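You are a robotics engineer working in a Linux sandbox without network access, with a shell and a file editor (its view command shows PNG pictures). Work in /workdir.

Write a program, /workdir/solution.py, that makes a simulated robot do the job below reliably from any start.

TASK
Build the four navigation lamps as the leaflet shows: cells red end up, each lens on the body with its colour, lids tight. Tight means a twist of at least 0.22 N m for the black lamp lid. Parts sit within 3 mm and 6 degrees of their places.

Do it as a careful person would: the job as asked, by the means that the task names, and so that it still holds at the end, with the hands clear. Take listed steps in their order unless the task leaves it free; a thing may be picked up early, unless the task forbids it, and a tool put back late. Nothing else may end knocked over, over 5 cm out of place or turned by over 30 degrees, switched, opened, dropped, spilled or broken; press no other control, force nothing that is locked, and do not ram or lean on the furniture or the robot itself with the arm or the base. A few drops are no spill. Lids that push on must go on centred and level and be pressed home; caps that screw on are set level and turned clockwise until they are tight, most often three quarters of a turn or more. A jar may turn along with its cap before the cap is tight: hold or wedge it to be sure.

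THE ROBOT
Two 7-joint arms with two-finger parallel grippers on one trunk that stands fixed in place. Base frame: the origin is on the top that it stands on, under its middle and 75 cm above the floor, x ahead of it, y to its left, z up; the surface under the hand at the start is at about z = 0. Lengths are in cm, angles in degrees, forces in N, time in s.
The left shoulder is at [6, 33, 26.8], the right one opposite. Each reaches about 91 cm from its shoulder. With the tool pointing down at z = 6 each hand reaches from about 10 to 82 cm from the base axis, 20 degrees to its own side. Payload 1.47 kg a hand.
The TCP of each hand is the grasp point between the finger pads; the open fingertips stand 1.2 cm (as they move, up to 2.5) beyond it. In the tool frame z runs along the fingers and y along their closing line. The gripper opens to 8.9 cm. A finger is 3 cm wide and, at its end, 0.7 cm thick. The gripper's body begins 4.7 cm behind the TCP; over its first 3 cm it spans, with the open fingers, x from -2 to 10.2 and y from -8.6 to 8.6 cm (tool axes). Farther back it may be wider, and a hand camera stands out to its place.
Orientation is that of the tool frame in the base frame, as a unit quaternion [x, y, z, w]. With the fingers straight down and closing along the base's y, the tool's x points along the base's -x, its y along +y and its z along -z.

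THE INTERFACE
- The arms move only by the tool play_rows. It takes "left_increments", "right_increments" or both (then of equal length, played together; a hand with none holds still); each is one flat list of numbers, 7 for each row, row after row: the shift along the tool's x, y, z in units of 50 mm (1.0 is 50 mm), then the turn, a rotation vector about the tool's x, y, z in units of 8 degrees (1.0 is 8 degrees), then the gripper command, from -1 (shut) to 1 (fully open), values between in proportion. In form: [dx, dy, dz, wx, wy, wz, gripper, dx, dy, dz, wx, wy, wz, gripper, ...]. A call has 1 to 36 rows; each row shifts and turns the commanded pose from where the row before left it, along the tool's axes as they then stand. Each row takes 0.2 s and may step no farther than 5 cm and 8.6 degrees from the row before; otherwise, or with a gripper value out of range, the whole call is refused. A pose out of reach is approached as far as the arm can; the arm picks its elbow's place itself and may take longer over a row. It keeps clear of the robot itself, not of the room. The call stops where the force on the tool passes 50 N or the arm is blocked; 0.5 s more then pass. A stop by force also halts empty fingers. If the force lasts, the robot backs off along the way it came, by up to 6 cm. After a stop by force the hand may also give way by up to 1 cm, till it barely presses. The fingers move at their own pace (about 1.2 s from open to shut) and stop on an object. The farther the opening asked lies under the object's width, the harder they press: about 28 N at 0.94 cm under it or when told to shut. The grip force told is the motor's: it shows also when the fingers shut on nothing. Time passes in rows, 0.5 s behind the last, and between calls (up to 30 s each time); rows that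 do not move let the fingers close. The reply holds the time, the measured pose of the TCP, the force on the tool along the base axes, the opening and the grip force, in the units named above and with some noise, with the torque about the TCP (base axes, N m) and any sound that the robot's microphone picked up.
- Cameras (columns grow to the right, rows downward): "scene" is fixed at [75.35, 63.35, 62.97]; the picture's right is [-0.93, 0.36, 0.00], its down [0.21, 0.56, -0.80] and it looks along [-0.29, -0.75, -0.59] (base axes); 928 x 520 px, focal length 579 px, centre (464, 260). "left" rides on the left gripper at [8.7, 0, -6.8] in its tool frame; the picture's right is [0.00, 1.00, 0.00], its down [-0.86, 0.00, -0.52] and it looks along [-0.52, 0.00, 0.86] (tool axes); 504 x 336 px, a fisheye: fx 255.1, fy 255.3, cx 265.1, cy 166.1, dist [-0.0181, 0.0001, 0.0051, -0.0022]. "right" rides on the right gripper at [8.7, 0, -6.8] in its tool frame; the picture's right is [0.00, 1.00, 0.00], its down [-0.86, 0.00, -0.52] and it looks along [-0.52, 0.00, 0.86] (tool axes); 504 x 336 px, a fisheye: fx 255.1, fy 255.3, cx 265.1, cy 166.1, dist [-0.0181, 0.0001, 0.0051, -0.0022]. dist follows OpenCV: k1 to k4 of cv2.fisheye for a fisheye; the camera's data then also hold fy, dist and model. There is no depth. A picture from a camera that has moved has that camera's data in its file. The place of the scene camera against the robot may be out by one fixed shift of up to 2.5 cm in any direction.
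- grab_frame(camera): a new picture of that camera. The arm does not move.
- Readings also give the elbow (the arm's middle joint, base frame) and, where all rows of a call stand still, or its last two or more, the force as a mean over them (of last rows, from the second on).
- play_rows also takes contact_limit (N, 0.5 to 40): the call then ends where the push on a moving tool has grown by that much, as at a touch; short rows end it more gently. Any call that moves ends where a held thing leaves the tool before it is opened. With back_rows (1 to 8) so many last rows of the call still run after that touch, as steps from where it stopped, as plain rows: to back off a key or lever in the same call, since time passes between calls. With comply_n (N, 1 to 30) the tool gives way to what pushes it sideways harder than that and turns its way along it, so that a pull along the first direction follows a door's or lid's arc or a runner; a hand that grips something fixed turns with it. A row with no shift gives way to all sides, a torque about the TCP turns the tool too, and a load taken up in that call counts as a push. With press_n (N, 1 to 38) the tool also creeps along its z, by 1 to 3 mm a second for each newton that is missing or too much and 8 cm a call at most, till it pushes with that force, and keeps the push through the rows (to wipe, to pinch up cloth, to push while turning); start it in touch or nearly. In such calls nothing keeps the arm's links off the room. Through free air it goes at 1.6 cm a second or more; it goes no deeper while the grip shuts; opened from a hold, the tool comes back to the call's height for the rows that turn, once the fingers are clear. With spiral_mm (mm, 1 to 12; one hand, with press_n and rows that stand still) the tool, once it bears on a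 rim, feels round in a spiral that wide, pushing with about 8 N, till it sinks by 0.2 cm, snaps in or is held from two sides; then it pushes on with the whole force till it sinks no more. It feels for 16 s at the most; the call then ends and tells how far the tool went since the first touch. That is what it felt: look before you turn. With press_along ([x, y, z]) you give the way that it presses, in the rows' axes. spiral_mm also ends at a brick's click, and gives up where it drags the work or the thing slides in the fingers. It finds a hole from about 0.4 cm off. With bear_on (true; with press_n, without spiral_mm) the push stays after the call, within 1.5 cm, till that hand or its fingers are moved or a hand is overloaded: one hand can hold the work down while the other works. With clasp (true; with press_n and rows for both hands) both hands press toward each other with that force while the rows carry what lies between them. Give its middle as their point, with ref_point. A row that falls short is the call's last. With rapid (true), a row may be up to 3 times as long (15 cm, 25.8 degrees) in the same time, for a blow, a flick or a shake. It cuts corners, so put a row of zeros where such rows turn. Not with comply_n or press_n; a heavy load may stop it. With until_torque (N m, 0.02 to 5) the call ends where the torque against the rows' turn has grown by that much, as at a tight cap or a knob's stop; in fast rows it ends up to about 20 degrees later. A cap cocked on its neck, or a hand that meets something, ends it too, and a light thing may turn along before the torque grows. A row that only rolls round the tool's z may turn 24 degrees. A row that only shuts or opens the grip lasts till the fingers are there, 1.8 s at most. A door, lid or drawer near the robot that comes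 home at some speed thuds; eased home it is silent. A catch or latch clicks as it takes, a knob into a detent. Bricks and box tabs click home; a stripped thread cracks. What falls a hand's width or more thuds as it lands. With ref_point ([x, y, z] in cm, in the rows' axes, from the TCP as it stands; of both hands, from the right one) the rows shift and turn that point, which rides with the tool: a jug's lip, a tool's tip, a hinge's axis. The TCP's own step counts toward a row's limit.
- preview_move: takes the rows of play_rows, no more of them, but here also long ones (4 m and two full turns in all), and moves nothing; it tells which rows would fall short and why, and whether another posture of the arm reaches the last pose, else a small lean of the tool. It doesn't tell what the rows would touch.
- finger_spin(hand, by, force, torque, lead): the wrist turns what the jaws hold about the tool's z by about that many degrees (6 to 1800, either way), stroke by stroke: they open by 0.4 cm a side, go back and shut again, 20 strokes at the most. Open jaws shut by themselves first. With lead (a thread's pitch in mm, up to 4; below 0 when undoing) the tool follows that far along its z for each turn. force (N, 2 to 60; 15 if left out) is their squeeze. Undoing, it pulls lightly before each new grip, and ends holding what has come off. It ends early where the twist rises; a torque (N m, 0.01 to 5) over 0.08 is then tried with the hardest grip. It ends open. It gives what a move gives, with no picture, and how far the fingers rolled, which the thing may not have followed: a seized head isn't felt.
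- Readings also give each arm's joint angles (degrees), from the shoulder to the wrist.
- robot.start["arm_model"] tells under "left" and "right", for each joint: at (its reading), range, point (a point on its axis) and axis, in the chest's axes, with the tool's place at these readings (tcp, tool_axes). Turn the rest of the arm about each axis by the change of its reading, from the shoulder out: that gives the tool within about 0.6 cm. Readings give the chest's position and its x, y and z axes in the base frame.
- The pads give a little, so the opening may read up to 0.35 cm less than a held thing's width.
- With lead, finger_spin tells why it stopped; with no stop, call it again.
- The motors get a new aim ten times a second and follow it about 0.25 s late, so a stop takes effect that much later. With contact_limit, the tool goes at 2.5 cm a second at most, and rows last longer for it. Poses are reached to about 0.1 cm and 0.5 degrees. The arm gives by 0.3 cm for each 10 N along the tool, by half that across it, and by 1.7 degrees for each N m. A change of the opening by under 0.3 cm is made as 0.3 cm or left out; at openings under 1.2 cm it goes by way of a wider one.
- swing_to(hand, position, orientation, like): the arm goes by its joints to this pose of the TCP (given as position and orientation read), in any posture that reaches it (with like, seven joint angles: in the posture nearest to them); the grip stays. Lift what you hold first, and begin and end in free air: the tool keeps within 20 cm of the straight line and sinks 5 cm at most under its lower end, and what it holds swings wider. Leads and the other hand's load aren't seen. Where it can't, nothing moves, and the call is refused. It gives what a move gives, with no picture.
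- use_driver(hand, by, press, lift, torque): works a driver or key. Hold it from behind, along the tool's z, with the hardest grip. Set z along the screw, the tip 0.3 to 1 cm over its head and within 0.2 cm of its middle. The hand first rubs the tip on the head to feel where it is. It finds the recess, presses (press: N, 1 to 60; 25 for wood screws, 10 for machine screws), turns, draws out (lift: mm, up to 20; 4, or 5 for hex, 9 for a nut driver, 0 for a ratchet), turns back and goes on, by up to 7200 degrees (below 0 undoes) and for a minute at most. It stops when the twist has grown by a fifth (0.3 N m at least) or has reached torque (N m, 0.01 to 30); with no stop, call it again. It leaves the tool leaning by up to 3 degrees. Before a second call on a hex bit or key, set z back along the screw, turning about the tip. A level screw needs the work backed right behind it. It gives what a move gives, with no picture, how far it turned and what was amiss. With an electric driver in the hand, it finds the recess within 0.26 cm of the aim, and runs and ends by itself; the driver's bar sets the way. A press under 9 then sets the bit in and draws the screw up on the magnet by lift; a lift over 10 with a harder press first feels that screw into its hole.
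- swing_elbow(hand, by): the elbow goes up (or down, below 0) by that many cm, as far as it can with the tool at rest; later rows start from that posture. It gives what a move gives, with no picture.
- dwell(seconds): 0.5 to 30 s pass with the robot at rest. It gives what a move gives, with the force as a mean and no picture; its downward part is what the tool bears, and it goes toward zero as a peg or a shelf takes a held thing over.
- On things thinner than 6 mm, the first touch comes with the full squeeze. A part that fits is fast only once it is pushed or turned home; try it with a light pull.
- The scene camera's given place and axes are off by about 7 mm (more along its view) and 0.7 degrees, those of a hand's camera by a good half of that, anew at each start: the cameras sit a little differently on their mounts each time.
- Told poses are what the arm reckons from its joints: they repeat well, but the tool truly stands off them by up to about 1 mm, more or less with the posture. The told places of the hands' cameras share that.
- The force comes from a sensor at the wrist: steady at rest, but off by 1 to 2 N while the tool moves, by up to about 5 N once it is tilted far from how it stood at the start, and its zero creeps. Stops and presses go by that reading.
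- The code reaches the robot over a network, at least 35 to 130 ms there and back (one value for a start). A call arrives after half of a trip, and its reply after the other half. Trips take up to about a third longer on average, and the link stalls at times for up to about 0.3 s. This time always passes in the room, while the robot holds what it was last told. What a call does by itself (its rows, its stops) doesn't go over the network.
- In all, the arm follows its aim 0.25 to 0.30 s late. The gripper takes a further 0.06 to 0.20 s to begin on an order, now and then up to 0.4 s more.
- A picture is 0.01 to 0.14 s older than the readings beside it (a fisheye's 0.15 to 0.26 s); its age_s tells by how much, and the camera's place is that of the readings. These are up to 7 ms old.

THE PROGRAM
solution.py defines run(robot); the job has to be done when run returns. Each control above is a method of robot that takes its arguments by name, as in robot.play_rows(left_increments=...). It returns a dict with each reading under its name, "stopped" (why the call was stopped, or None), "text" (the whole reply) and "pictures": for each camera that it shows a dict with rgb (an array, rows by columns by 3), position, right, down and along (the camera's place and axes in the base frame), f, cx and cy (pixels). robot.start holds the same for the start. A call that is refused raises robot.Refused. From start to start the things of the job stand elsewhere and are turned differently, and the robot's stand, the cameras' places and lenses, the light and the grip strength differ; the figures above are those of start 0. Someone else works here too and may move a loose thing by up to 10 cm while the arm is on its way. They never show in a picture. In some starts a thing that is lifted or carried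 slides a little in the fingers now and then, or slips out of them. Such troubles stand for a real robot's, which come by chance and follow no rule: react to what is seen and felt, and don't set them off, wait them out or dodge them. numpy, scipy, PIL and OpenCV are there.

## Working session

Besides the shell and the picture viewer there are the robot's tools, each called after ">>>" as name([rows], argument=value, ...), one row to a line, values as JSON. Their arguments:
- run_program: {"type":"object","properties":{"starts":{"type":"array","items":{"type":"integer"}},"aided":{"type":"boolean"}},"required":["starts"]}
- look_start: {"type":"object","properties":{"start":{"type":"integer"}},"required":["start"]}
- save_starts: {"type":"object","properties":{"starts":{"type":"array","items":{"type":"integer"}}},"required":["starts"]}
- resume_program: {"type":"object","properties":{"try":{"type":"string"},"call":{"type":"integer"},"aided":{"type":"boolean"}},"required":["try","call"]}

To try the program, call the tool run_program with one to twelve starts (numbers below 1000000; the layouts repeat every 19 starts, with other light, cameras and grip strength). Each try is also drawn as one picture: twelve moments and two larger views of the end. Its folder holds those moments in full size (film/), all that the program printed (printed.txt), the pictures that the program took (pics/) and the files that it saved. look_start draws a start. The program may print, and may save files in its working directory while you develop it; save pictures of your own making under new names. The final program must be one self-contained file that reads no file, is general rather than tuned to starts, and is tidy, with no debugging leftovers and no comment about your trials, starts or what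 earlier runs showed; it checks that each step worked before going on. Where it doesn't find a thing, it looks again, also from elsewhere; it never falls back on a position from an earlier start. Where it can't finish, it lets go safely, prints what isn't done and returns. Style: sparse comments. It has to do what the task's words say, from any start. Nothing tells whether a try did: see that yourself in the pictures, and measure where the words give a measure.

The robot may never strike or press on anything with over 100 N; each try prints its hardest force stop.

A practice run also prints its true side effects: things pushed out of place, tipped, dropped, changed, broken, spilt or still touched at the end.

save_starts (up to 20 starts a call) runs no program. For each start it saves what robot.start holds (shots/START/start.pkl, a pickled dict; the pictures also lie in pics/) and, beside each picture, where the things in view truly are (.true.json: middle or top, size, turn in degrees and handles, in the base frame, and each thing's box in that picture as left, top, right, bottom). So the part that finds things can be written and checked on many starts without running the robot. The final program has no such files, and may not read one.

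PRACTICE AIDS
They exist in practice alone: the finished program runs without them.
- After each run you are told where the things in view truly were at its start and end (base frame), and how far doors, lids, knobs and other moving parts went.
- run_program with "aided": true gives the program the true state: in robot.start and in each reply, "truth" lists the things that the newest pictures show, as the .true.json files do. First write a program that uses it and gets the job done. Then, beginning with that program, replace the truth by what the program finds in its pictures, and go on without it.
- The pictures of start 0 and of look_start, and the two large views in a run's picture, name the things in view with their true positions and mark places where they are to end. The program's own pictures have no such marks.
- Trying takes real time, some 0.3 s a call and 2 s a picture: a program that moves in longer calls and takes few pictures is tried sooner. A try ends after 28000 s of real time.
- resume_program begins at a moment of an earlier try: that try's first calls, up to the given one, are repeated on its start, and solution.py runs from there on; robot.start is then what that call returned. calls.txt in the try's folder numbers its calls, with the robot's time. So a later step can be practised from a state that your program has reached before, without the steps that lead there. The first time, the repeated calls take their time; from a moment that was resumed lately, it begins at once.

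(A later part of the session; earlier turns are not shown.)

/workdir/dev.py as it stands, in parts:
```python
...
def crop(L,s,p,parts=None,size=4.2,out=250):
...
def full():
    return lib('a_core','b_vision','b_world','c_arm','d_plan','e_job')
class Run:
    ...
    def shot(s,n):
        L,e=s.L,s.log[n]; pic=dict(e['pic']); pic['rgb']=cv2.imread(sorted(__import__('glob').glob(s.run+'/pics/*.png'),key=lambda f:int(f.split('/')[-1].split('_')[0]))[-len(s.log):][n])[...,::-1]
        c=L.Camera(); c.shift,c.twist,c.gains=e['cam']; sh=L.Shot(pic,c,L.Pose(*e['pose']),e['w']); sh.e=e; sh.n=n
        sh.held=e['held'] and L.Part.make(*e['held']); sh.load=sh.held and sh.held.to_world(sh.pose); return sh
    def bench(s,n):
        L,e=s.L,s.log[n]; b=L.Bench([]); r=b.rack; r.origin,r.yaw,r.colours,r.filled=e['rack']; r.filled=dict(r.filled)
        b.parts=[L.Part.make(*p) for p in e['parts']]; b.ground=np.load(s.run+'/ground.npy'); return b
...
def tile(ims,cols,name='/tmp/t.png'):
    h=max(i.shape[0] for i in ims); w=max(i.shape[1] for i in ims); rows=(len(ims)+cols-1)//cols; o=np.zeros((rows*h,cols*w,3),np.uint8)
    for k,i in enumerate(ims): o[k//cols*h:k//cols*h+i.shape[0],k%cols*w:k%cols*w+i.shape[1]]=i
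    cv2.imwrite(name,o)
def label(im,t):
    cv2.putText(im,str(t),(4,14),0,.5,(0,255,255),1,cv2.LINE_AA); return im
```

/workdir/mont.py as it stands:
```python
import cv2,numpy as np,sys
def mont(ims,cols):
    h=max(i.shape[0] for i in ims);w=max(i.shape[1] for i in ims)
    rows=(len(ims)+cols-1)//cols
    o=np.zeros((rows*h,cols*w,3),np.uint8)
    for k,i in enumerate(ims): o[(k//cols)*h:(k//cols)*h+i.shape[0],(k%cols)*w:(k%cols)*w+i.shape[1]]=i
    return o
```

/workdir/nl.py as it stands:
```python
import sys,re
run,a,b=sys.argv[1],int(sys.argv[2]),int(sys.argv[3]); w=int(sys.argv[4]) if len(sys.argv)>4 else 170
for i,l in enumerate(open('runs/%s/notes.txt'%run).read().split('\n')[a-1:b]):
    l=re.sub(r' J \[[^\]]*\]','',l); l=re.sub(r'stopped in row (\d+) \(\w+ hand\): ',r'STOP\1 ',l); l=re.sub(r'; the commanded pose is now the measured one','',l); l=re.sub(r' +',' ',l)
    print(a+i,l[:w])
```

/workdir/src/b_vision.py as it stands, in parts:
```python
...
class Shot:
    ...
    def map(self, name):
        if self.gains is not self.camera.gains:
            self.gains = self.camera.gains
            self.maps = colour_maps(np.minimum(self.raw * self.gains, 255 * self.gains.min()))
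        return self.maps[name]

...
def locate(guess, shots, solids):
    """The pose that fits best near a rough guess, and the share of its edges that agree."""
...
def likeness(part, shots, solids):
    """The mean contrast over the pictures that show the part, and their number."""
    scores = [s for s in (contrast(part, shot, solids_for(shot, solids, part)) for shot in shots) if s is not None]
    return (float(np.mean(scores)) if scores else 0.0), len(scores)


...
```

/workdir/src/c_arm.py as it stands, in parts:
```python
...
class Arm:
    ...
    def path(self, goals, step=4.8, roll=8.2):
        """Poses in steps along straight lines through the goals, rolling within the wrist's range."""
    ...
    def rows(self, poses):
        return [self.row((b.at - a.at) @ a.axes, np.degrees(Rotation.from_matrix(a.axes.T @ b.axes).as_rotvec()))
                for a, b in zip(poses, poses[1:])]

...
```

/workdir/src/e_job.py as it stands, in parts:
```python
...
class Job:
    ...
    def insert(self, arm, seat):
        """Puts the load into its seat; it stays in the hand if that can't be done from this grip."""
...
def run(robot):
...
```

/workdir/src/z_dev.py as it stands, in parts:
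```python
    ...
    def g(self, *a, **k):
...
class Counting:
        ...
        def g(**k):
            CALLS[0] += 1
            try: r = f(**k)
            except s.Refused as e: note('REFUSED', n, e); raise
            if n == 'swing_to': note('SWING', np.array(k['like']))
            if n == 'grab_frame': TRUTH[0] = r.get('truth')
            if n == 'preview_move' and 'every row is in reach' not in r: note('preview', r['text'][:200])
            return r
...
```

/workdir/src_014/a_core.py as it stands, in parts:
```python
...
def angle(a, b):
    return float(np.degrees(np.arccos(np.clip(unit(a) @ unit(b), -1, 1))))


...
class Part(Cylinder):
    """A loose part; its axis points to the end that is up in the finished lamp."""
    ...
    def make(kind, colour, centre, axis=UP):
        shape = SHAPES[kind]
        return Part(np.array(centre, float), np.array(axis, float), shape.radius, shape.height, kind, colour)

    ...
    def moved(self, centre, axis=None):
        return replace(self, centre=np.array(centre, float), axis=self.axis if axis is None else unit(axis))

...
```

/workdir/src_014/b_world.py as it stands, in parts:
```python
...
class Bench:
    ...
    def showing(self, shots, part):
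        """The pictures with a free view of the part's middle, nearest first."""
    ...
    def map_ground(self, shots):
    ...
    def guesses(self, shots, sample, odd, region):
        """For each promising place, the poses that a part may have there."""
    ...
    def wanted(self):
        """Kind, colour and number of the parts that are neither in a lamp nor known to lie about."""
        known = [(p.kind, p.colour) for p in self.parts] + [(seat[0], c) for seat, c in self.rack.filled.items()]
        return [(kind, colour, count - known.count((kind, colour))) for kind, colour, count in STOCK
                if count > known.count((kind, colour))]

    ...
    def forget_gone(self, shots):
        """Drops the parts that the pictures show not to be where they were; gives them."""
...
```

```bash
cd /workdir && python nl.py 021_start27 590 606 260 | grep -v -E "shot[0-9]+$"; python nl.py 021_start27 850 905 200 | grep -E "take|fit|lose|set_down|parts" | sed -E 's/parts .*(ring\[[^ ]*, [^ ]*, [^ ]*, [^ ]*, [^ ]*).*wanted/parts \1 wanted/' | cut -c1-150; cat > /tmp/q.py <<'E'
import sys; sys.path.insert(0,'/workdir')
from dev import *
L=full(); ims=[]; np.set_printoptions(precision=2,suppress=True,linewidth=150)
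R=Run(L,'021_start27'); g=R.log
ns=[n for n in range(len(g)) if g[n]['tag']=='search_near' and len(g[n]['rack'][3]) in range(8,12)]
print(ns)
for n in ns[::3]:
    print(n,[(t['centre'],t['tilt']) for t in g[n]['truth'] if 'ring' in t['name']])
for n,c,ax in ((ns[0],(52.91,7.99,1.12),(0.367, 0.299, -0.881)),(ns[4],(70.02, 7.25, 0.85),(-0.292, -0.08, -0.953)),(ns[-2],(32.8, -21.77, 1.24),(-0.008, -0.161, -0.987))):
    p=L.Part.make('ring','white',c,ax)
    for k in (0,1): s=R.shot(n+k); ims.append(label(crop(L,s,p,size=6,out=330),n+k))
tile(ims,3)
E
python /tmp/q.py
```

```text
590  #304 r t490 P[50.0, -7.83, 15.21] y-163 l0 err [ 0. -0.09 0.08] w 0.00 F [-0.5 -0.3 0. ] 
591 >DROPPED ring P[50.0, -7.83, 15.21] y-163 l0 seat [55.7 4.51 6.95]
592  #305 r t491 P[49.99, -7.83, 15.2] y-163 l0 err [-0.01 -0.09 0.07] w 0.00 F [-0.3 -0.3 0. ] 
593  >search_near (right [50.0, -7.83, 15.21])
594  #306 r t495 P[50.26, -9.99, 22.01] y100 l0 err [-0.08 -0.19 0.01] w 8.84 F [-0.3 -0.6 0. ] 
596  #308 r t499 P[51.69, -6.95, 22.03] y-150 l0 err [-0.05 -0.11 0.03] w 8.84 F [-0.7 -0.4 0.3] 
598  #310 r t503 P[48.4, -6.64, 22.1] y-40 l0 err [-0.07 -0.1 0.1 ] w 8.84 F [-0.7 -0.5 -0.1] 
600  >find_rack (right (shot89 shot90 shot91))
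601  rack [60.38 -1.74 -0.09] 87.06 0.92
602 parts (red lens[42.89, 25.02, 3.2]/[-0.002, -0.003, 1.0] green lens[51.39, 16.24, 3.22]/[0.004, -0.005, 1.0] yellow lens[51.37, 25.03, 3.21]/[-0.001, -0.002, 1.0] white lens[38.84, 12.07, 2.91]/[-0.16, -0.159, 0.974] lid[42.87, 33.83, 1.54]/[-0.011, 0.013, 1.0
603  >take ((right ring[41.68, -17.49, 1.46]/[-0.004, 0.019, 1.0] P[41.67, -17.45, 3.52] y-150 l1 5.58))
604  #313 r t507 P[41.64, -17.59, 15.11] y-81 l0 err [-0.04 -0.1 0.01] w 5.56 F [-0.5 -0.2 0. ] 
606  #315 r t508 P[41.65, -17.55, 16.64] y-81 l0 err [-0.03 -0.06 0.04] w 5.56 F [-0.5 -0.5 0. ] 
851 parts (red lens[42.89, 25.02, 3.2]/[-0.002, -0.003, 1.0] green lens[51.39, 16.24, 3.22]/[0.004, -0.005, 1.0] yellow lens[51.37, 25.03, 3.21]/[-0.0
852  <take False
854  >take ((right ring[32.8, -21.77, 1.24]/[-0.008, -0.161, -0.987] P[34.32, -21.43, 3.35] y-5 l61 5.58))
860  fit ring[32.74, -21.86, 1.07]/[-0.025, -0.196, -0.98] 0.35
861  fit ring[32.33, -22.24, 0.34]/[-0.007, -0.161, -0.987] 0.14
862  fit ring[32.27, -22.3, 0.38]/[-0.03, -0.333, -0.943] 0.23
863  >lose (right ring[32.8, -21.77, 1.24]/[-0.008, -0.161, -0.987])
874 parts (red lens[42.89, 25.02, 3.2]/[-0.002, -0.003, 1.0] green lens[51.39, 16.24, 3.22]/[0.004, -0.005, 1.0] yellow lens[51.37, 25.03, 3.21]/[-0.0
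875  <take False
876  >take ((right ring[36.21, -2.6, 0.53]/[0.004, -0.02, 1.0] P[36.22, -2.64, 2.59] y180 l1 5.58))
882  fit ring[36.27, -2.63, 0.63]/[-0.002, -0.003, 1.0] 0.82
883  fit ring[36.27, -2.63, 0.63]/[-0.0, -0.0, 1.0] 0.82
889  fit ring[36.26, -2.63, 0.61]/[0.008, 0.001, 1.0] 0.83
890  fit ring[36.26, -2.63, 0.61]/[0.0, 0.0, 1.0] 0.83
894  <take True
901  fits check_hold (ring[54.99, -7.22, 13.18]/[0.001, 0.001, 1.0] 0.69) best (ring[54.98, -7.21, 13.17]/[0.005, -0.0, 1.0] 0.72) n 6 held ring[0.0, 
[89, 90, 91, 100, 101, 102, 105, 106, 107, 110, 111, 112, 115, 116, 117, 120, 121, 122, 125, 126, 127, 130, 131, 132, 135, 136, 137, 140, 141, 142]
89 [([65.7, 4.0, 7.7], 0), ([65.0, -8.0, 7.7], 0), ([41.7, -17.5, 1.6], 0), ([36.2, -2.6, 0.7], 0)]
100 [([65.7, 4.0, 7.7], 0), ([65.1, -8.0, 7.7], 0), ([55.7, 4.6, 7.7], 0), ([36.2, -2.6, 0.7], 0)]
105 [([65.7, 4.0, 7.7], 0), ([65.1, -8.0, 7.7], 0), ([55.7, 4.6, 7.7], 0), ([36.2, -2.6, 0.7], 0)]
110 [([65.7, 4.0, 7.7], 0), ([65.0, -8.0, 7.7], 0), ([55.7, 4.6, 7.7], 0), ([36.2, -2.6, 0.7], 0)]
115 [([65.7, 4.0, 7.7], 0), ([65.0, -8.0, 7.7], 0), ([55.7, 4.6, 7.7], 0), ([36.2, -2.6, 0.7], 0)]
120 [([65.7, 4.0, 7.7], 0), ([65.0, -8.0, 7.7], 0), ([55.8, 4.6, 7.7], 0), ([36.2, -2.6, 0.7], 0)]
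125 [([65.7, 4.0, 7.7], 0), ([65.0, -8.0, 7.7], 0), ([55.8, 4.6, 7.7], 0), ([36.2, -2.6, 0.7], 0)]
130 [([65.7, 4.0, 7.7], 0), ([65.1, -8.0, 7.7], 0), ([55.8, 4.6, 7.7], 0), ([36.2, -2.6, 0.7], 0)]
135 [([65.7, 4.0, 7.7], 0), ([65.1, -8.0, 7.7], 0), ([55.8, 4.6, 7.7], 0), ([36.2, -2.6, 0.7], 0)]
140 [([65.7, 4.0, 7.7], 0), ([65.1, -8.0, 7.7], 0), ([55.8, 4.6, 7.7], 0), ([36.2, -2.6, 0.7], 0)]
```

View /tmp/t.png

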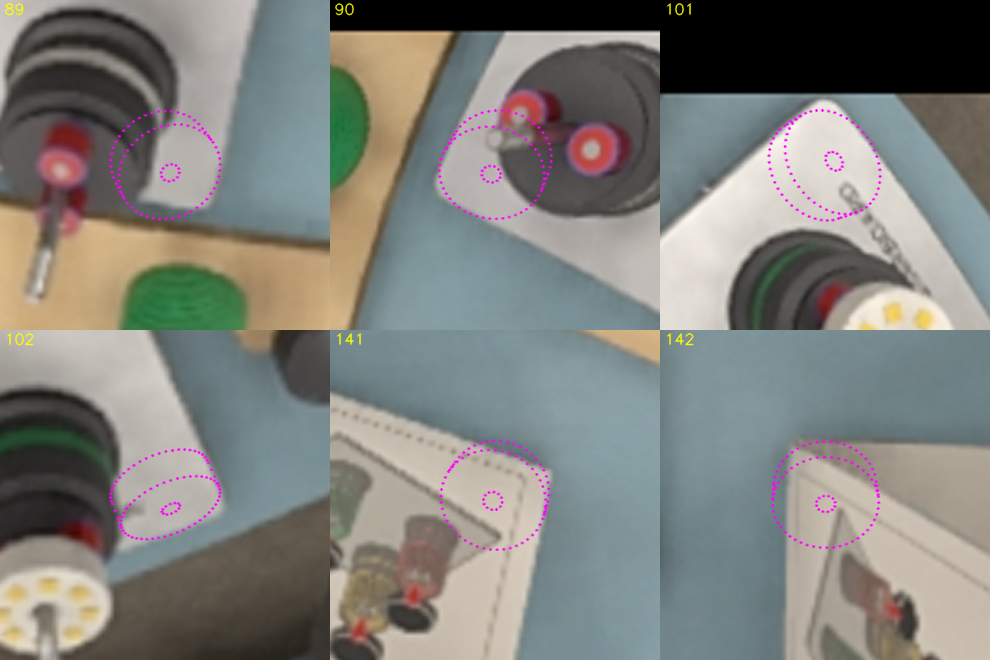

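```bash
cd /workdir && cat > det2.py <<'E'
import sys,glob; from dev import *
from multiprocessing import Pool
L=full(); np.set_printoptions(precision=2,suppress=True,linewidth=150)
def bench_of(R,n):
    g=R.log; sh=[]
    cams={}
    for k in range(len(g)):
        if g[k]['tag']!='survey': break
        cams[g[k]['side']]=g[k]['cam']
    last={e['side']:e['cam'] for e in g[:k+3]}
    for e in g[k:]: last[e['side']]=e['cam']
    for i in range(k):
        s=R.shot(i); s.camera.shift,s.camera.twist,s.camera.gains=last[g[i]['side']]; sh.append(s)
    b=R.bench(k); b.bases=[np.array([6,33,0]),np.array([6,-33,0])]; gr=b.ground.copy(); b.map_ground(sh); b.ground=gr
    return b.table,b.free,sh
def truths(shots,kind,colour):
    T={}
    for s in shots:
        for t in s.e['truth'] or []:
            if t['name'].endswith(kind) and (kind!='lens' or colour in t['name']): T[tuple(t['centre'])]=t
    return list(T.values())
def cands(b,shots,kind,colour,count,region=True):
    solids=b.solids(); out=[]
    for odd in (False,True):
      for places in b.guesses(shots,L.Part.make(kind,colour,(0,0,0)),odd,region):
        for rank,poses in enumerate(places[:count+6]):
            near=b.showing(shots,poses[0])[:6]
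            guess=max(poses,key=lambda g:L.likeness(g,near[:3],solids)[0])
            part,agree=L.locate(guess,near,solids); score,views=L.likeness(part,near,solids)
            if views>=1 and -0.5<part.centre[2]-part.drop<3: out.append((part,score,agree,views,odd,rank))
    return out
def one(run):
    R=Run(L,run); g=R.log; table,free,sv=bench_of(R,0); rows=[]
    ns=[n for n in range(len(g)) if g[n]['tag']=='search_near'][::3][:3]
    for n in ns:
        shots=[R.shot(n+k) for k in range(3)]; b=R.bench(n+2); b.table,b.free=table,free; b.forget_gone(shots)
        for kind,colour,count in b.wanted():
            T=truths(shots,kind,colour); best={}
            for part,score,agree,views,odd,rank in cands(b,shots,kind,colour,count):
                t=min(T,key=lambda t:np.linalg.norm(t['centre']-part.centre),default=None)
                real=t is not None and np.linalg.norm(t['centre']-part.centre)<0.7 and abs(t['tilt']-L.angle(part.axis,L.UP))<12
                near=t is not None and np.linalg.norm(t['centre']-part.centre)<2.5
                key='REAL' if real else 'near' if near else 'fake'
                if score+agree>best.get(key,(0,))[0]: best[key]=(score+agree,'%s %.2f+%.2f v%d r%d%s'%(key,score,agree,views,rank,'o'*odd),part)
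            rows.append('%s:%d %s '%(run[5:],n,kind)+' | '.join(v[1]+(' %s t%.0f'%(np.round(v[2].centre,0),L.angle(v[2].axis,L.UP)) if k!='near' else '') for k,v in sorted(best.items())))
    return rows
if __name__=='__main__':
    for r in Pool(8).map(one,[r for a in sys.argv[1:] for r in sorted(glob.glob('runs/%s_*'%a))]): 
        if r: print('\n'.join(r))
E
time python det2.py 017 020 021
```

```text
017_start13:89 cell REAL 1.10+0.86 v3 r1o [38. -9.  1.] t90 | fake 0.27+0.63 v1 r4o [ 26. -62.   1.] t90 | near -0.19+0.35 v3 r1o
017_start4:70 ring REAL 1.02+0.90 v3 r0 [ 44. -28.   1.] t1 | fake 1.03+0.55 v1 r4o [43. 13.  3.] t109 | near 0.70+0.90 v3 r0o
017_start9:80 ring REAL 0.98+0.85 v3 r3 [ 37. -13.   1.] t0 | fake 0.69+0.92 v1 r6o [28. 27.  4.] t68 | near 0.66+0.85 v3 r3o
020_start19:111 lid fake 0.89+0.99 v3 r0o [52. 27.  1.] t177
020_start21:60 cell fake 0.40+0.51 v1 r0 [45. 20.  3.] t16 | near 0.68+0.75 v3 r0o
020_start21:113 lid fake 0.92+1.00 v3 r0 [62. 17.  1.] t2
020_start29:80 ring REAL 1.00+0.86 v3 r3 [ 43. -19.   1.] t2 | fake 1.06+0.58 v1 r3o [64. 13.  3.] t159 | near 0.68+0.86 v3 r3o
020_start34:75 ring REAL 1.00+0.91 v3 r6o [ 39. -21.   2.] t1 | fake 0.94+0.35 v2 r3o [57. -8.  2.] t166 | near 0.68+0.90 v3 r4o
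020_start36:79 cell fake 0.36+0.61 v1 r4o [ 47. -63.   3.] t87 | near 0.64+0.88 v3 r1o
020_start36:94 ring REAL 1.01+0.87 v3 r3 [ 44. -34.   2.] t0 | fake 0.93+0.40 v3 r6o [ 47. -17.   1.] t167 | near 0.70+0.87 v3 r3o
020_start43:90 lens REAL 0.99+0.95 v3 r0 [47. 36.  3.] t0 | fake 0.16+0.17 v3 r5 [48. 40.  2.] t14 | near 0.65+0.32 v3 r0o
020_start48:68 cell REAL 1.08+0.87 v3 r4o [ 49. -36.   0.] t90 | fake 0.25+0.57 v2 r0 [61. -3.  2.] t27 | near 0.05+0.33 v3 r2o
021_start22:33 cell REAL 1.05+0.87 v3 r0 [ 55. -32.   3.] t0 | fake 0.48+0.83 v1 r8o [21. 27.  1.] t73 | near 0.75+0.82 v3 r1o
021_start22:39 cell REAL 1.10+0.89 v3 r0o [ 57. -17.   2.] t52 | fake 0.27+0.55 v1 r2 [ 42. -64.   5.] t12 | near 0.13+0.37 v3 r3o
021_start22:91 lens REAL 0.87+0.82 v2 r0 [46. 25.  3.] t1 | near 0.71+0.55 v2 r1o
021_start22:91 ring REAL 0.96+0.93 v3 r0 [34.  3.  0.] t2 | fake 1.16+0.86 v1 r0o [70. 46.  3.] t109 | near 0.64+0.93 v3 r0o
021_start23:30 cell REAL 0.97+0.91 v3 r6 [ 57. -12.   4.] t0 | fake 0.81+0.52 v1 r0o [ 35. -62.   1.] t82 | near 0.52+0.45 v2 r0o
021_start23:49 cell REAL 0.89+0.84 v3 r4 [ 71. -28.   2.] t1 | fake 0.36+0.47 v1 r0 [47. 16.  4.] t18 | near 0.85+0.74 v3 r2o
021_start23:66 cell REAL 1.09+0.94 v3 r0 [ 57. -12.   4.] t0 | fake 0.29+0.58 v1 r2o [ 37. -61.   1.] t106 | near 0.72+0.97 v3 r1o
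021_start25:59 cell REAL 1.06+0.80 v3 r0o [ 55. -18.   3.] t88 | fake 0.39+0.71 v1 r3o [ 35. -56.   2.] t90 | near 0.41+0.46 v3 r0o
021_start25:94 ring REAL 1.20+0.89 v3 r0o [ 49. -14.   2.] t178 | fake 0.96+0.34 v3 r2o [48. -7.  1.] t168 | near 0.72+0.89 v3 r0
021_start25:115 lens fake 0.27+0.32 v2 r2 [52. 24.  3.] t13 | near 0.94+0.64 v1 r0
021_start27:38 cell REAL 0.92+0.97 v3 r0 [60. -0.  4.] t0 | fake 0.50+0.43 v2 r1 [46. 20.  5.] t39 | near 0.81+1.00 v3 r6o
021_start27:89 ring fake 0.44+1.00 v1 r4o [16. 29.  4.] t156 | near 0.51+0.53 v3 r0o
021_start27:100 ring fake 0.90+0.74 v1 r5o [49. 52.  4.] t155
021_start28:50 cell REAL 0.78+0.85 v3 r3 [51. -5.  4.] t2 | fake 0.37+0.62 v1 r3o [ 41. -61.   1.] t91 | near 0.63+0.80 v3 r3o
021_start28:87 ring REAL 1.14+0.84 v3 r0o [ 37. -12.   1.] t179 | fake 0.99+0.37 v2 r3o [46.  8.  1.] t169 | near 0.66+0.84 v3 r0
021_start28:114 lens REAL 0.99+0.95 v3 r0 [41. 15.  3.] t1 | fake 0.81+0.42 v1 r3o [65. 55.  4.] t113
021_start30:51 cell REAL 1.10+0.87 v3 r6o [ 52. -10.   2.] t119 | fake 0.60+0.37 v2 r6o [40. 27.  2.] t50
021_start30:66 cell REAL 1.09+0.77 v3 r0o [ 52. -10.   2.] t117 | fake 0.83+0.52 v1 r5o [40. 28.  2.] t68
021_start30:71 cell REAL 1.09+0.83 v3 r0o [ 52. -10.   2.] t118 | fake 0.86+0.55 v1 r5o [40. 27.  3.] t70
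021_start31:25 cell fake 0.37+0.50 v1 r5o [ 37. -67.   1.] t80
021_start31:66 cell fake 0.30+0.47 v1 r4o [ 58. -63.   3.] t89 | near 0.68+0.97 v3 r0o
021_start31:72 cell REAL 1.01+0.91 v3 r6 [ 58. -17.   4.] t0 | fake 0.38+0.43 v1 r1o [ 38. -64.   3.] t74 | near 0.68+0.97 v3 r0o
021_start35:25 cell REAL 1.04+0.62 v3 r3o [ 48. -26.   1.] t89 | fake 0.44+0.40 v2 r3o [38. 12.  2.] t66 | near -0.04+0.32 v1 r5o
real	0m43.634s
user	1m20.601s
sys	0m4.201s
```

```bash
cd /workdir && cat > det3.py <<'E'
from det2 import *
def sv(run):
    R=Run(L,run); table,free,shots=bench_of(R,0); n=len(shots); b=R.bench(n); b.table,b.free=table,free; out=[]
    for p in b.parts:
        near=b.showing(shots,p)[:6]; solids=b.solids(p)
        q,agree=L.locate(p,near,solids); score,views=L.likeness(q,near,solids); fl=L.likeness(q.moved(q.centre,-q.axis),near,solids)[0]
        out.append((p.kind,score,agree,score+agree,score-fl,run[5:],np.round(p.centre,0)))
    ring=[(run[5:],t['centre'],t['tilt']) for e in R.log for t in e['truth'] or [] if t['name'].split()[-1] in('ring','lid','lens') and t['tilt']>30]
    return out,len(b.parts),ring[-1:]
res=Pool(8).map(sv,[r for a in sys.argv[1:] for r in sorted(glob.glob('runs/%s_*'%a))])
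print([r[1] for r in res],[r[2] for r in res if r[2]])
for kind in L.SHAPES:
    rows=[x for r in res for x in r[0] if x[0]==kind]; A=np.array([x[1:5] for x in rows]); print(kind,len(A),'min',A.min(0),'p3',np.percentile(A,3,axis=0),'med',np.median(A,0))
    for x in sorted(rows,key=lambda x:x[3])[:2]: print('   ',np.array(x[1:5]),x[5:])
E
time python det3.py 017 020 021
```

```text
[20, 20, 20, 20, 20, 20, 20, 20, 20, 20, 20, 20, 20, 20, 20, 20, 20, 20, 20, 20, 20, 20, 20, 20, 20, 20, 20, 20, 20, 20, 20, 20] [[('021_start25', [51.3, -3.0, 7.5], 180)], [('021_start28', [48.6, -8.2, 7.7], 180)]]
cell 256 min [0.65 0.43 1.13 0.07] p3 [0.83 0.6  1.47 0.22] med [1.02 0.81 1.82 0.28]
    [0.65 0.47 1.13 0.29] ('021_start31', array([ 60., -26.,   3.]))
    [0.82 0.43 1.25 0.26] ('021_start22', array([ 55., -27.,   3.]))
ring 128 min [ 0.71  0.61  1.43 -0.07] p3 [0.77 0.67 1.5  0.03] med [0.9  0.85 1.75 0.28]
    [0.81 0.61 1.43 0.31] ('021_start22', array([ 44., -34.,   1.]))
    [0.8  0.63 1.43 0.27] ('021_start31', array([ 50., -27.,   2.]))
lens 128 min [ 0.51  0.37  0.88 -0.  ] p3 [ 0.68  0.46  1.18 -0.  ] med [0.9  0.81 1.7  0.  ]
    [0.51 0.37 0.88 0.  ] ('021_start31', array([43., 20.,  3.]))
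    [0.6  0.4  0.99 0.  ] ('021_start31', array([51., 20.,  3.]))
lid 128 min [ 0.53  0.23  0.82 -0.  ] p3 [ 0.61  0.5   1.14 -0.  ] med [0.84 0.91 1.74 0.  ]
    [ 0.59  0.23  0.82 -0.  ] ('021_start31', array([43., 29.,  1.]))
    [0.53 0.42 0.95 0.  ] ('021_start31', array([66.,  9.,  1.]))
real	0m52.296s
user	1m38.303s
sys	0m3.557s
```

```bash
cd /workdir && ls && wc -l src/*.py && cat mk.sh && cat src/a_core.py
```

```text
cmap.py
conf_t.py
conf_v.py
cover.py
dbg.py
det.py
det2.py
det3.py
dev.py
dims.py
dims2.py
err_t.py
ev.py
fit1.py
g1.py
g2.py
grip.py
hold_t.py
hv.py
ik_t.py
mk.sh
mont.py
ms.py
nl.py
pics
plan_t.py
pos_t.py
prof.py
runs
sh.py
shape_t.py
shots
solution.py
src
src_014
start0
stats.py
sub.py
tilt_t.py
v
  188 src/a_core.py
  453 src/b_vision.py
  177 src/b_world.py
  215 src/c_arm.py
  164 src/d_plan.py
  431 src/e_job.py
   20 src/x1.py
   23 src/x2.py
   14 src/x3.py
   44 src/x4.py
   31 src/x5.py
   20 src/x6.py
   23 src/x7.py
   35 src/x8.py
   10 src/x9.py
   45 src/x_base.py
   24 src/x_drop.py
   82 src/z_dev.py
 1999 total
#!/bin/sh
# usage: mk.sh [final] ; builds solution.py
cd /workdir; F="src/a_core.py src/b_vision.py src/b_world.py src/c_arm.py src/d_plan.py src/e_job.py"
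if [ "$1" = final ]; then cat $F > solution.py; else cat $F src/z_dev.py $1 > solution.py; fi
python -c "import solution" && rm -rf __pycache__
"""Builds the four navigation lamps in the leaflet's order: cells, LED rings, lenses, lids.

Lengths are in cm and angles in degrees. Everything is located with the hand cameras, by fitting
the outlines of cylinders to the pictures; each camera's mount is calibrated on the lamp rack.
"""
import heapq
import itertools
from collections import namedtuple
from dataclasses import dataclass, replace
from functools import lru_cache

import cv2
import numpy as np
from scipy.ndimage import gaussian_filter1d, maximum_filter
from scipy.spatial.transform import Rotation

UP = np.array([0.0, 0.0, 1.0])
COLOURS = ("red", "green", "yellow", "white")

# seat: height of its foot in the lamp; entry: height at which its foot first meets the lamp;
# bite: how far below its top the fingertips take it; marks: circles on its top (radius, rise).
Shape = namedtuple("Shape", "radius height seat entry bite marks")
SHAPES = {
    "cell": Shape(0.68, 4.88, 2.0, 5.6, 0.95, ((0.24, 0.09),)),
    "ring": Shape(1.89, 1.20, 7.0, 11.0, 0.95, ((0.34, 0.0),)),
    "lens": Shape(2.58, 4.60, 5.2, 5.6, 2.40, ((2.18, -0.08),)),
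    "lid": Shape(2.70, 1.20, 9.8, 11.0, 1.00, ()),
}
STOCK = [("lens", colour, 1) for colour in COLOURS] + [("lid", "black", 4), ("ring", "white", 4), ("cell", "blue", 8)]
CELL_RED_FROM = 3.7
BOARD_TOP, HOLDER_TOP, PLATE_TOP = 0.9, 2.4, 1.0

HOLDER_PITCH, HOLDER_RIM = 5.0, 2.6
LEAFLET_SLOPE, LEAFLET_TOP = 1.8, 27.0
STEP = 0.25
GRID = np.stack(np.meshgrid(np.arange(10, 86, STEP), np.arange(-66, 66, STEP), [0.0], indexing="ij"), -1)[:, :, 0]


def unit(v):
    return v / (np.linalg.norm(v, axis=-1, keepdims=True) + 1e-12)


def turn(axis, degrees):
    return cv2.Rodrigues(unit(np.asarray(axis, float)) * np.radians(degrees))[0]


def angle(a, b):
    return float(np.degrees(np.arccos(np.clip(unit(a) @ unit(b), -1, 1))))


def tipping(a, b):
    """The least rotation that takes direction a to direction b."""
    axis = np.cross(a, b)
    return turn(axis if np.linalg.norm(axis) > 1e-9 else across(a)[0], angle(a, b))


def across(axis):
    u = unit(np.cross(axis, UP if abs(axis[2]) < 0.9 else (0.0, 1.0, 0.0)))
    return u, np.cross(axis, u)


def heading(degrees):
    return np.array([np.cos(np.radians(degrees)), np.sin(np.radians(degrees)), 0.0])


def ramp(x, low, high):
    return np.clip((x - low) / (high - low), 0, 1)


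def radials(axis, count):
    u, v = across(axis)
    t = (np.arange(count) + 0.5) * 2 * np.pi / count
    return np.outer(np.cos(t), u) + np.outer(np.sin(t), v)


@dataclass
class Cylinder:
    centre: np.ndarray
    axis: np.ndarray
    radius: float
    height: float

    @property
    def top(self):
        return self.centre + self.axis * self.height / 2

    @property
    def foot(self):
        return self.centre - self.axis * self.height / 2

    @property
    def drop(self):
        """How far it reaches below its centre."""
        up = min(1.0, abs(self.axis[2]))
        return up * self.height / 2 + np.sqrt(1 - up * up) * self.radius

    def rims(self, count=20):
        out = self.radius * radials(self.axis, count)
        return np.concatenate([self.foot + out, self.top + out])

    def distance(self, points):
        d = points - self.centre
        along = d @ self.axis
        out = np.sqrt(np.maximum((d * d).sum(-1) - along ** 2, 0)) - self.radius
        past = np.abs(along) - self.height / 2
        return np.hypot(np.maximum(out, 0), np.maximum(past, 0)) + np.minimum(np.maximum(out, past), 0)

    def hides(self, points, eye, margin):
        o, d = points - self.centre, eye - points
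        oa, da = o @ self.axis, d @ self.axis + 1e-9
        a = (d * d).sum(-1) - da ** 2 + 1e-9
        b = (o * d).sum(-1) - oa * da
        disc = b * b - a * ((o * o).sum(-1) - oa ** 2 - (self.radius + margin) ** 2)
        root = np.sqrt(np.maximum(disc, 0))
        half = self.height / 2 + margin
        t0, t1 = (-half - oa) / da, (half - oa) / da
        enter = np.maximum(np.maximum((-b - root) / a, np.minimum(t0, t1)), 0)
        leave = np.minimum(np.minimum((-b + root) / a, np.maximum(t0, t1)), 1)
        return (disc > 0) & (enter < leave)


def column(xy, radius, z0, z1):
    return Cylinder(np.array([xy[0], xy[1], (z0 + z1) / 2]), UP, radius, z1 - z0)


@dataclass(eq=False)
class Part(Cylinder):
    """A loose part; its axis points to the end that is up in the finished lamp."""
    kind: str
    colour: str
    __eq__, __hash__ = object.__eq__, object.__hash__

    @staticmethod
    def make(kind, colour, centre, axis=UP):
        shape = SHAPES[kind]
        return Part(np.array(centre, float), np.array(axis, float), shape.radius, shape.height, kind, colour)

    @property
    def shape(self):
        return SHAPES[self.kind]

    @property
    def name(self):
        return f"{self.colour} lens" if self.kind == "lens" else self.kind

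    def moved(self, centre, axis=None):
        return replace(self, centre=np.array(centre, float), axis=self.axis if axis is None else unit(axis))

    def to_world(self, pose):
        return self.moved(pose[0] + pose[1] @ self.centre, pose[1] @ self.axis)

    def to_tool(self, pose):
        return self.moved((self.centre - pose[0]) @ pose[1], self.axis @ pose[1])


def fingertip(opening):
    """How far the fingertips stand beyond the TCP: the fingers swing on 5.5 cm links."""
    return float(np.sqrt(5.5 ** 2 - (opening / 2 - 0.9) ** 2) - 3.0)


def finger_boxes(opening):
    """Boxes (low corner, high corner) round both fingers, in the tool frame."""
    t, y = fingertip(opening), opening / 2
    one = np.array([[[-1.5, y, t - 1.4], [1.5, y + 0.75, t]],
                    [[-1.5, y, t - 4.0], [1.5, y + 1.2, t - 1.4]],
                    [[-1.6, y + 0.1, t - 6.2], [1.6, y + 2.6, t - 3.9]],
                    [[-1.2, y + 1.0, -8.5], [1.2, y + 4.2, t - 5.6]]])
    return np.concatenate([one, np.sort(one * (1, -1, 1), axis=1)])


HAND_BOXES = np.array([[[-2.1, -4.5, -8.0], [2.1, 4.5, -4.7]],
                       [[-3.8, -5.0, -15.0], [3.8, 5.0, -8.0]],
                       [[-5.9, -1.9, -11.8], [-3.8, 1.9, -7.4]],
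                       [[7.0, -1.7, -9.2], [10.6, 1.7, -4.7]],
                       [[3.8, -0.8, -13.5], [8.0, 0.8, -8.5]],
                       [[-4.6, -4.6, -29.0], [4.6, 4.6, -15.0]]])


@lru_cache(maxsize=None)
def hand_points(opening):
    """Points all over the outside of the hand, in the tool frame."""
    points = []
    for boxes, gap in ((finger_boxes(opening), 0.6), (HAND_BOXES + [[-0.4], [0.4]], 1.4)):
        for low, high in boxes:
            lattice = np.meshgrid(*[np.linspace(a, b, int((b - a) / gap) + 2) for a, b in zip(low, high)])
            lattice = np.stack(lattice, -1).reshape(-1, 3)
            points.append(lattice[((lattice == low) | (lattice == high)).any(1)])
    return np.concatenate(points)
```

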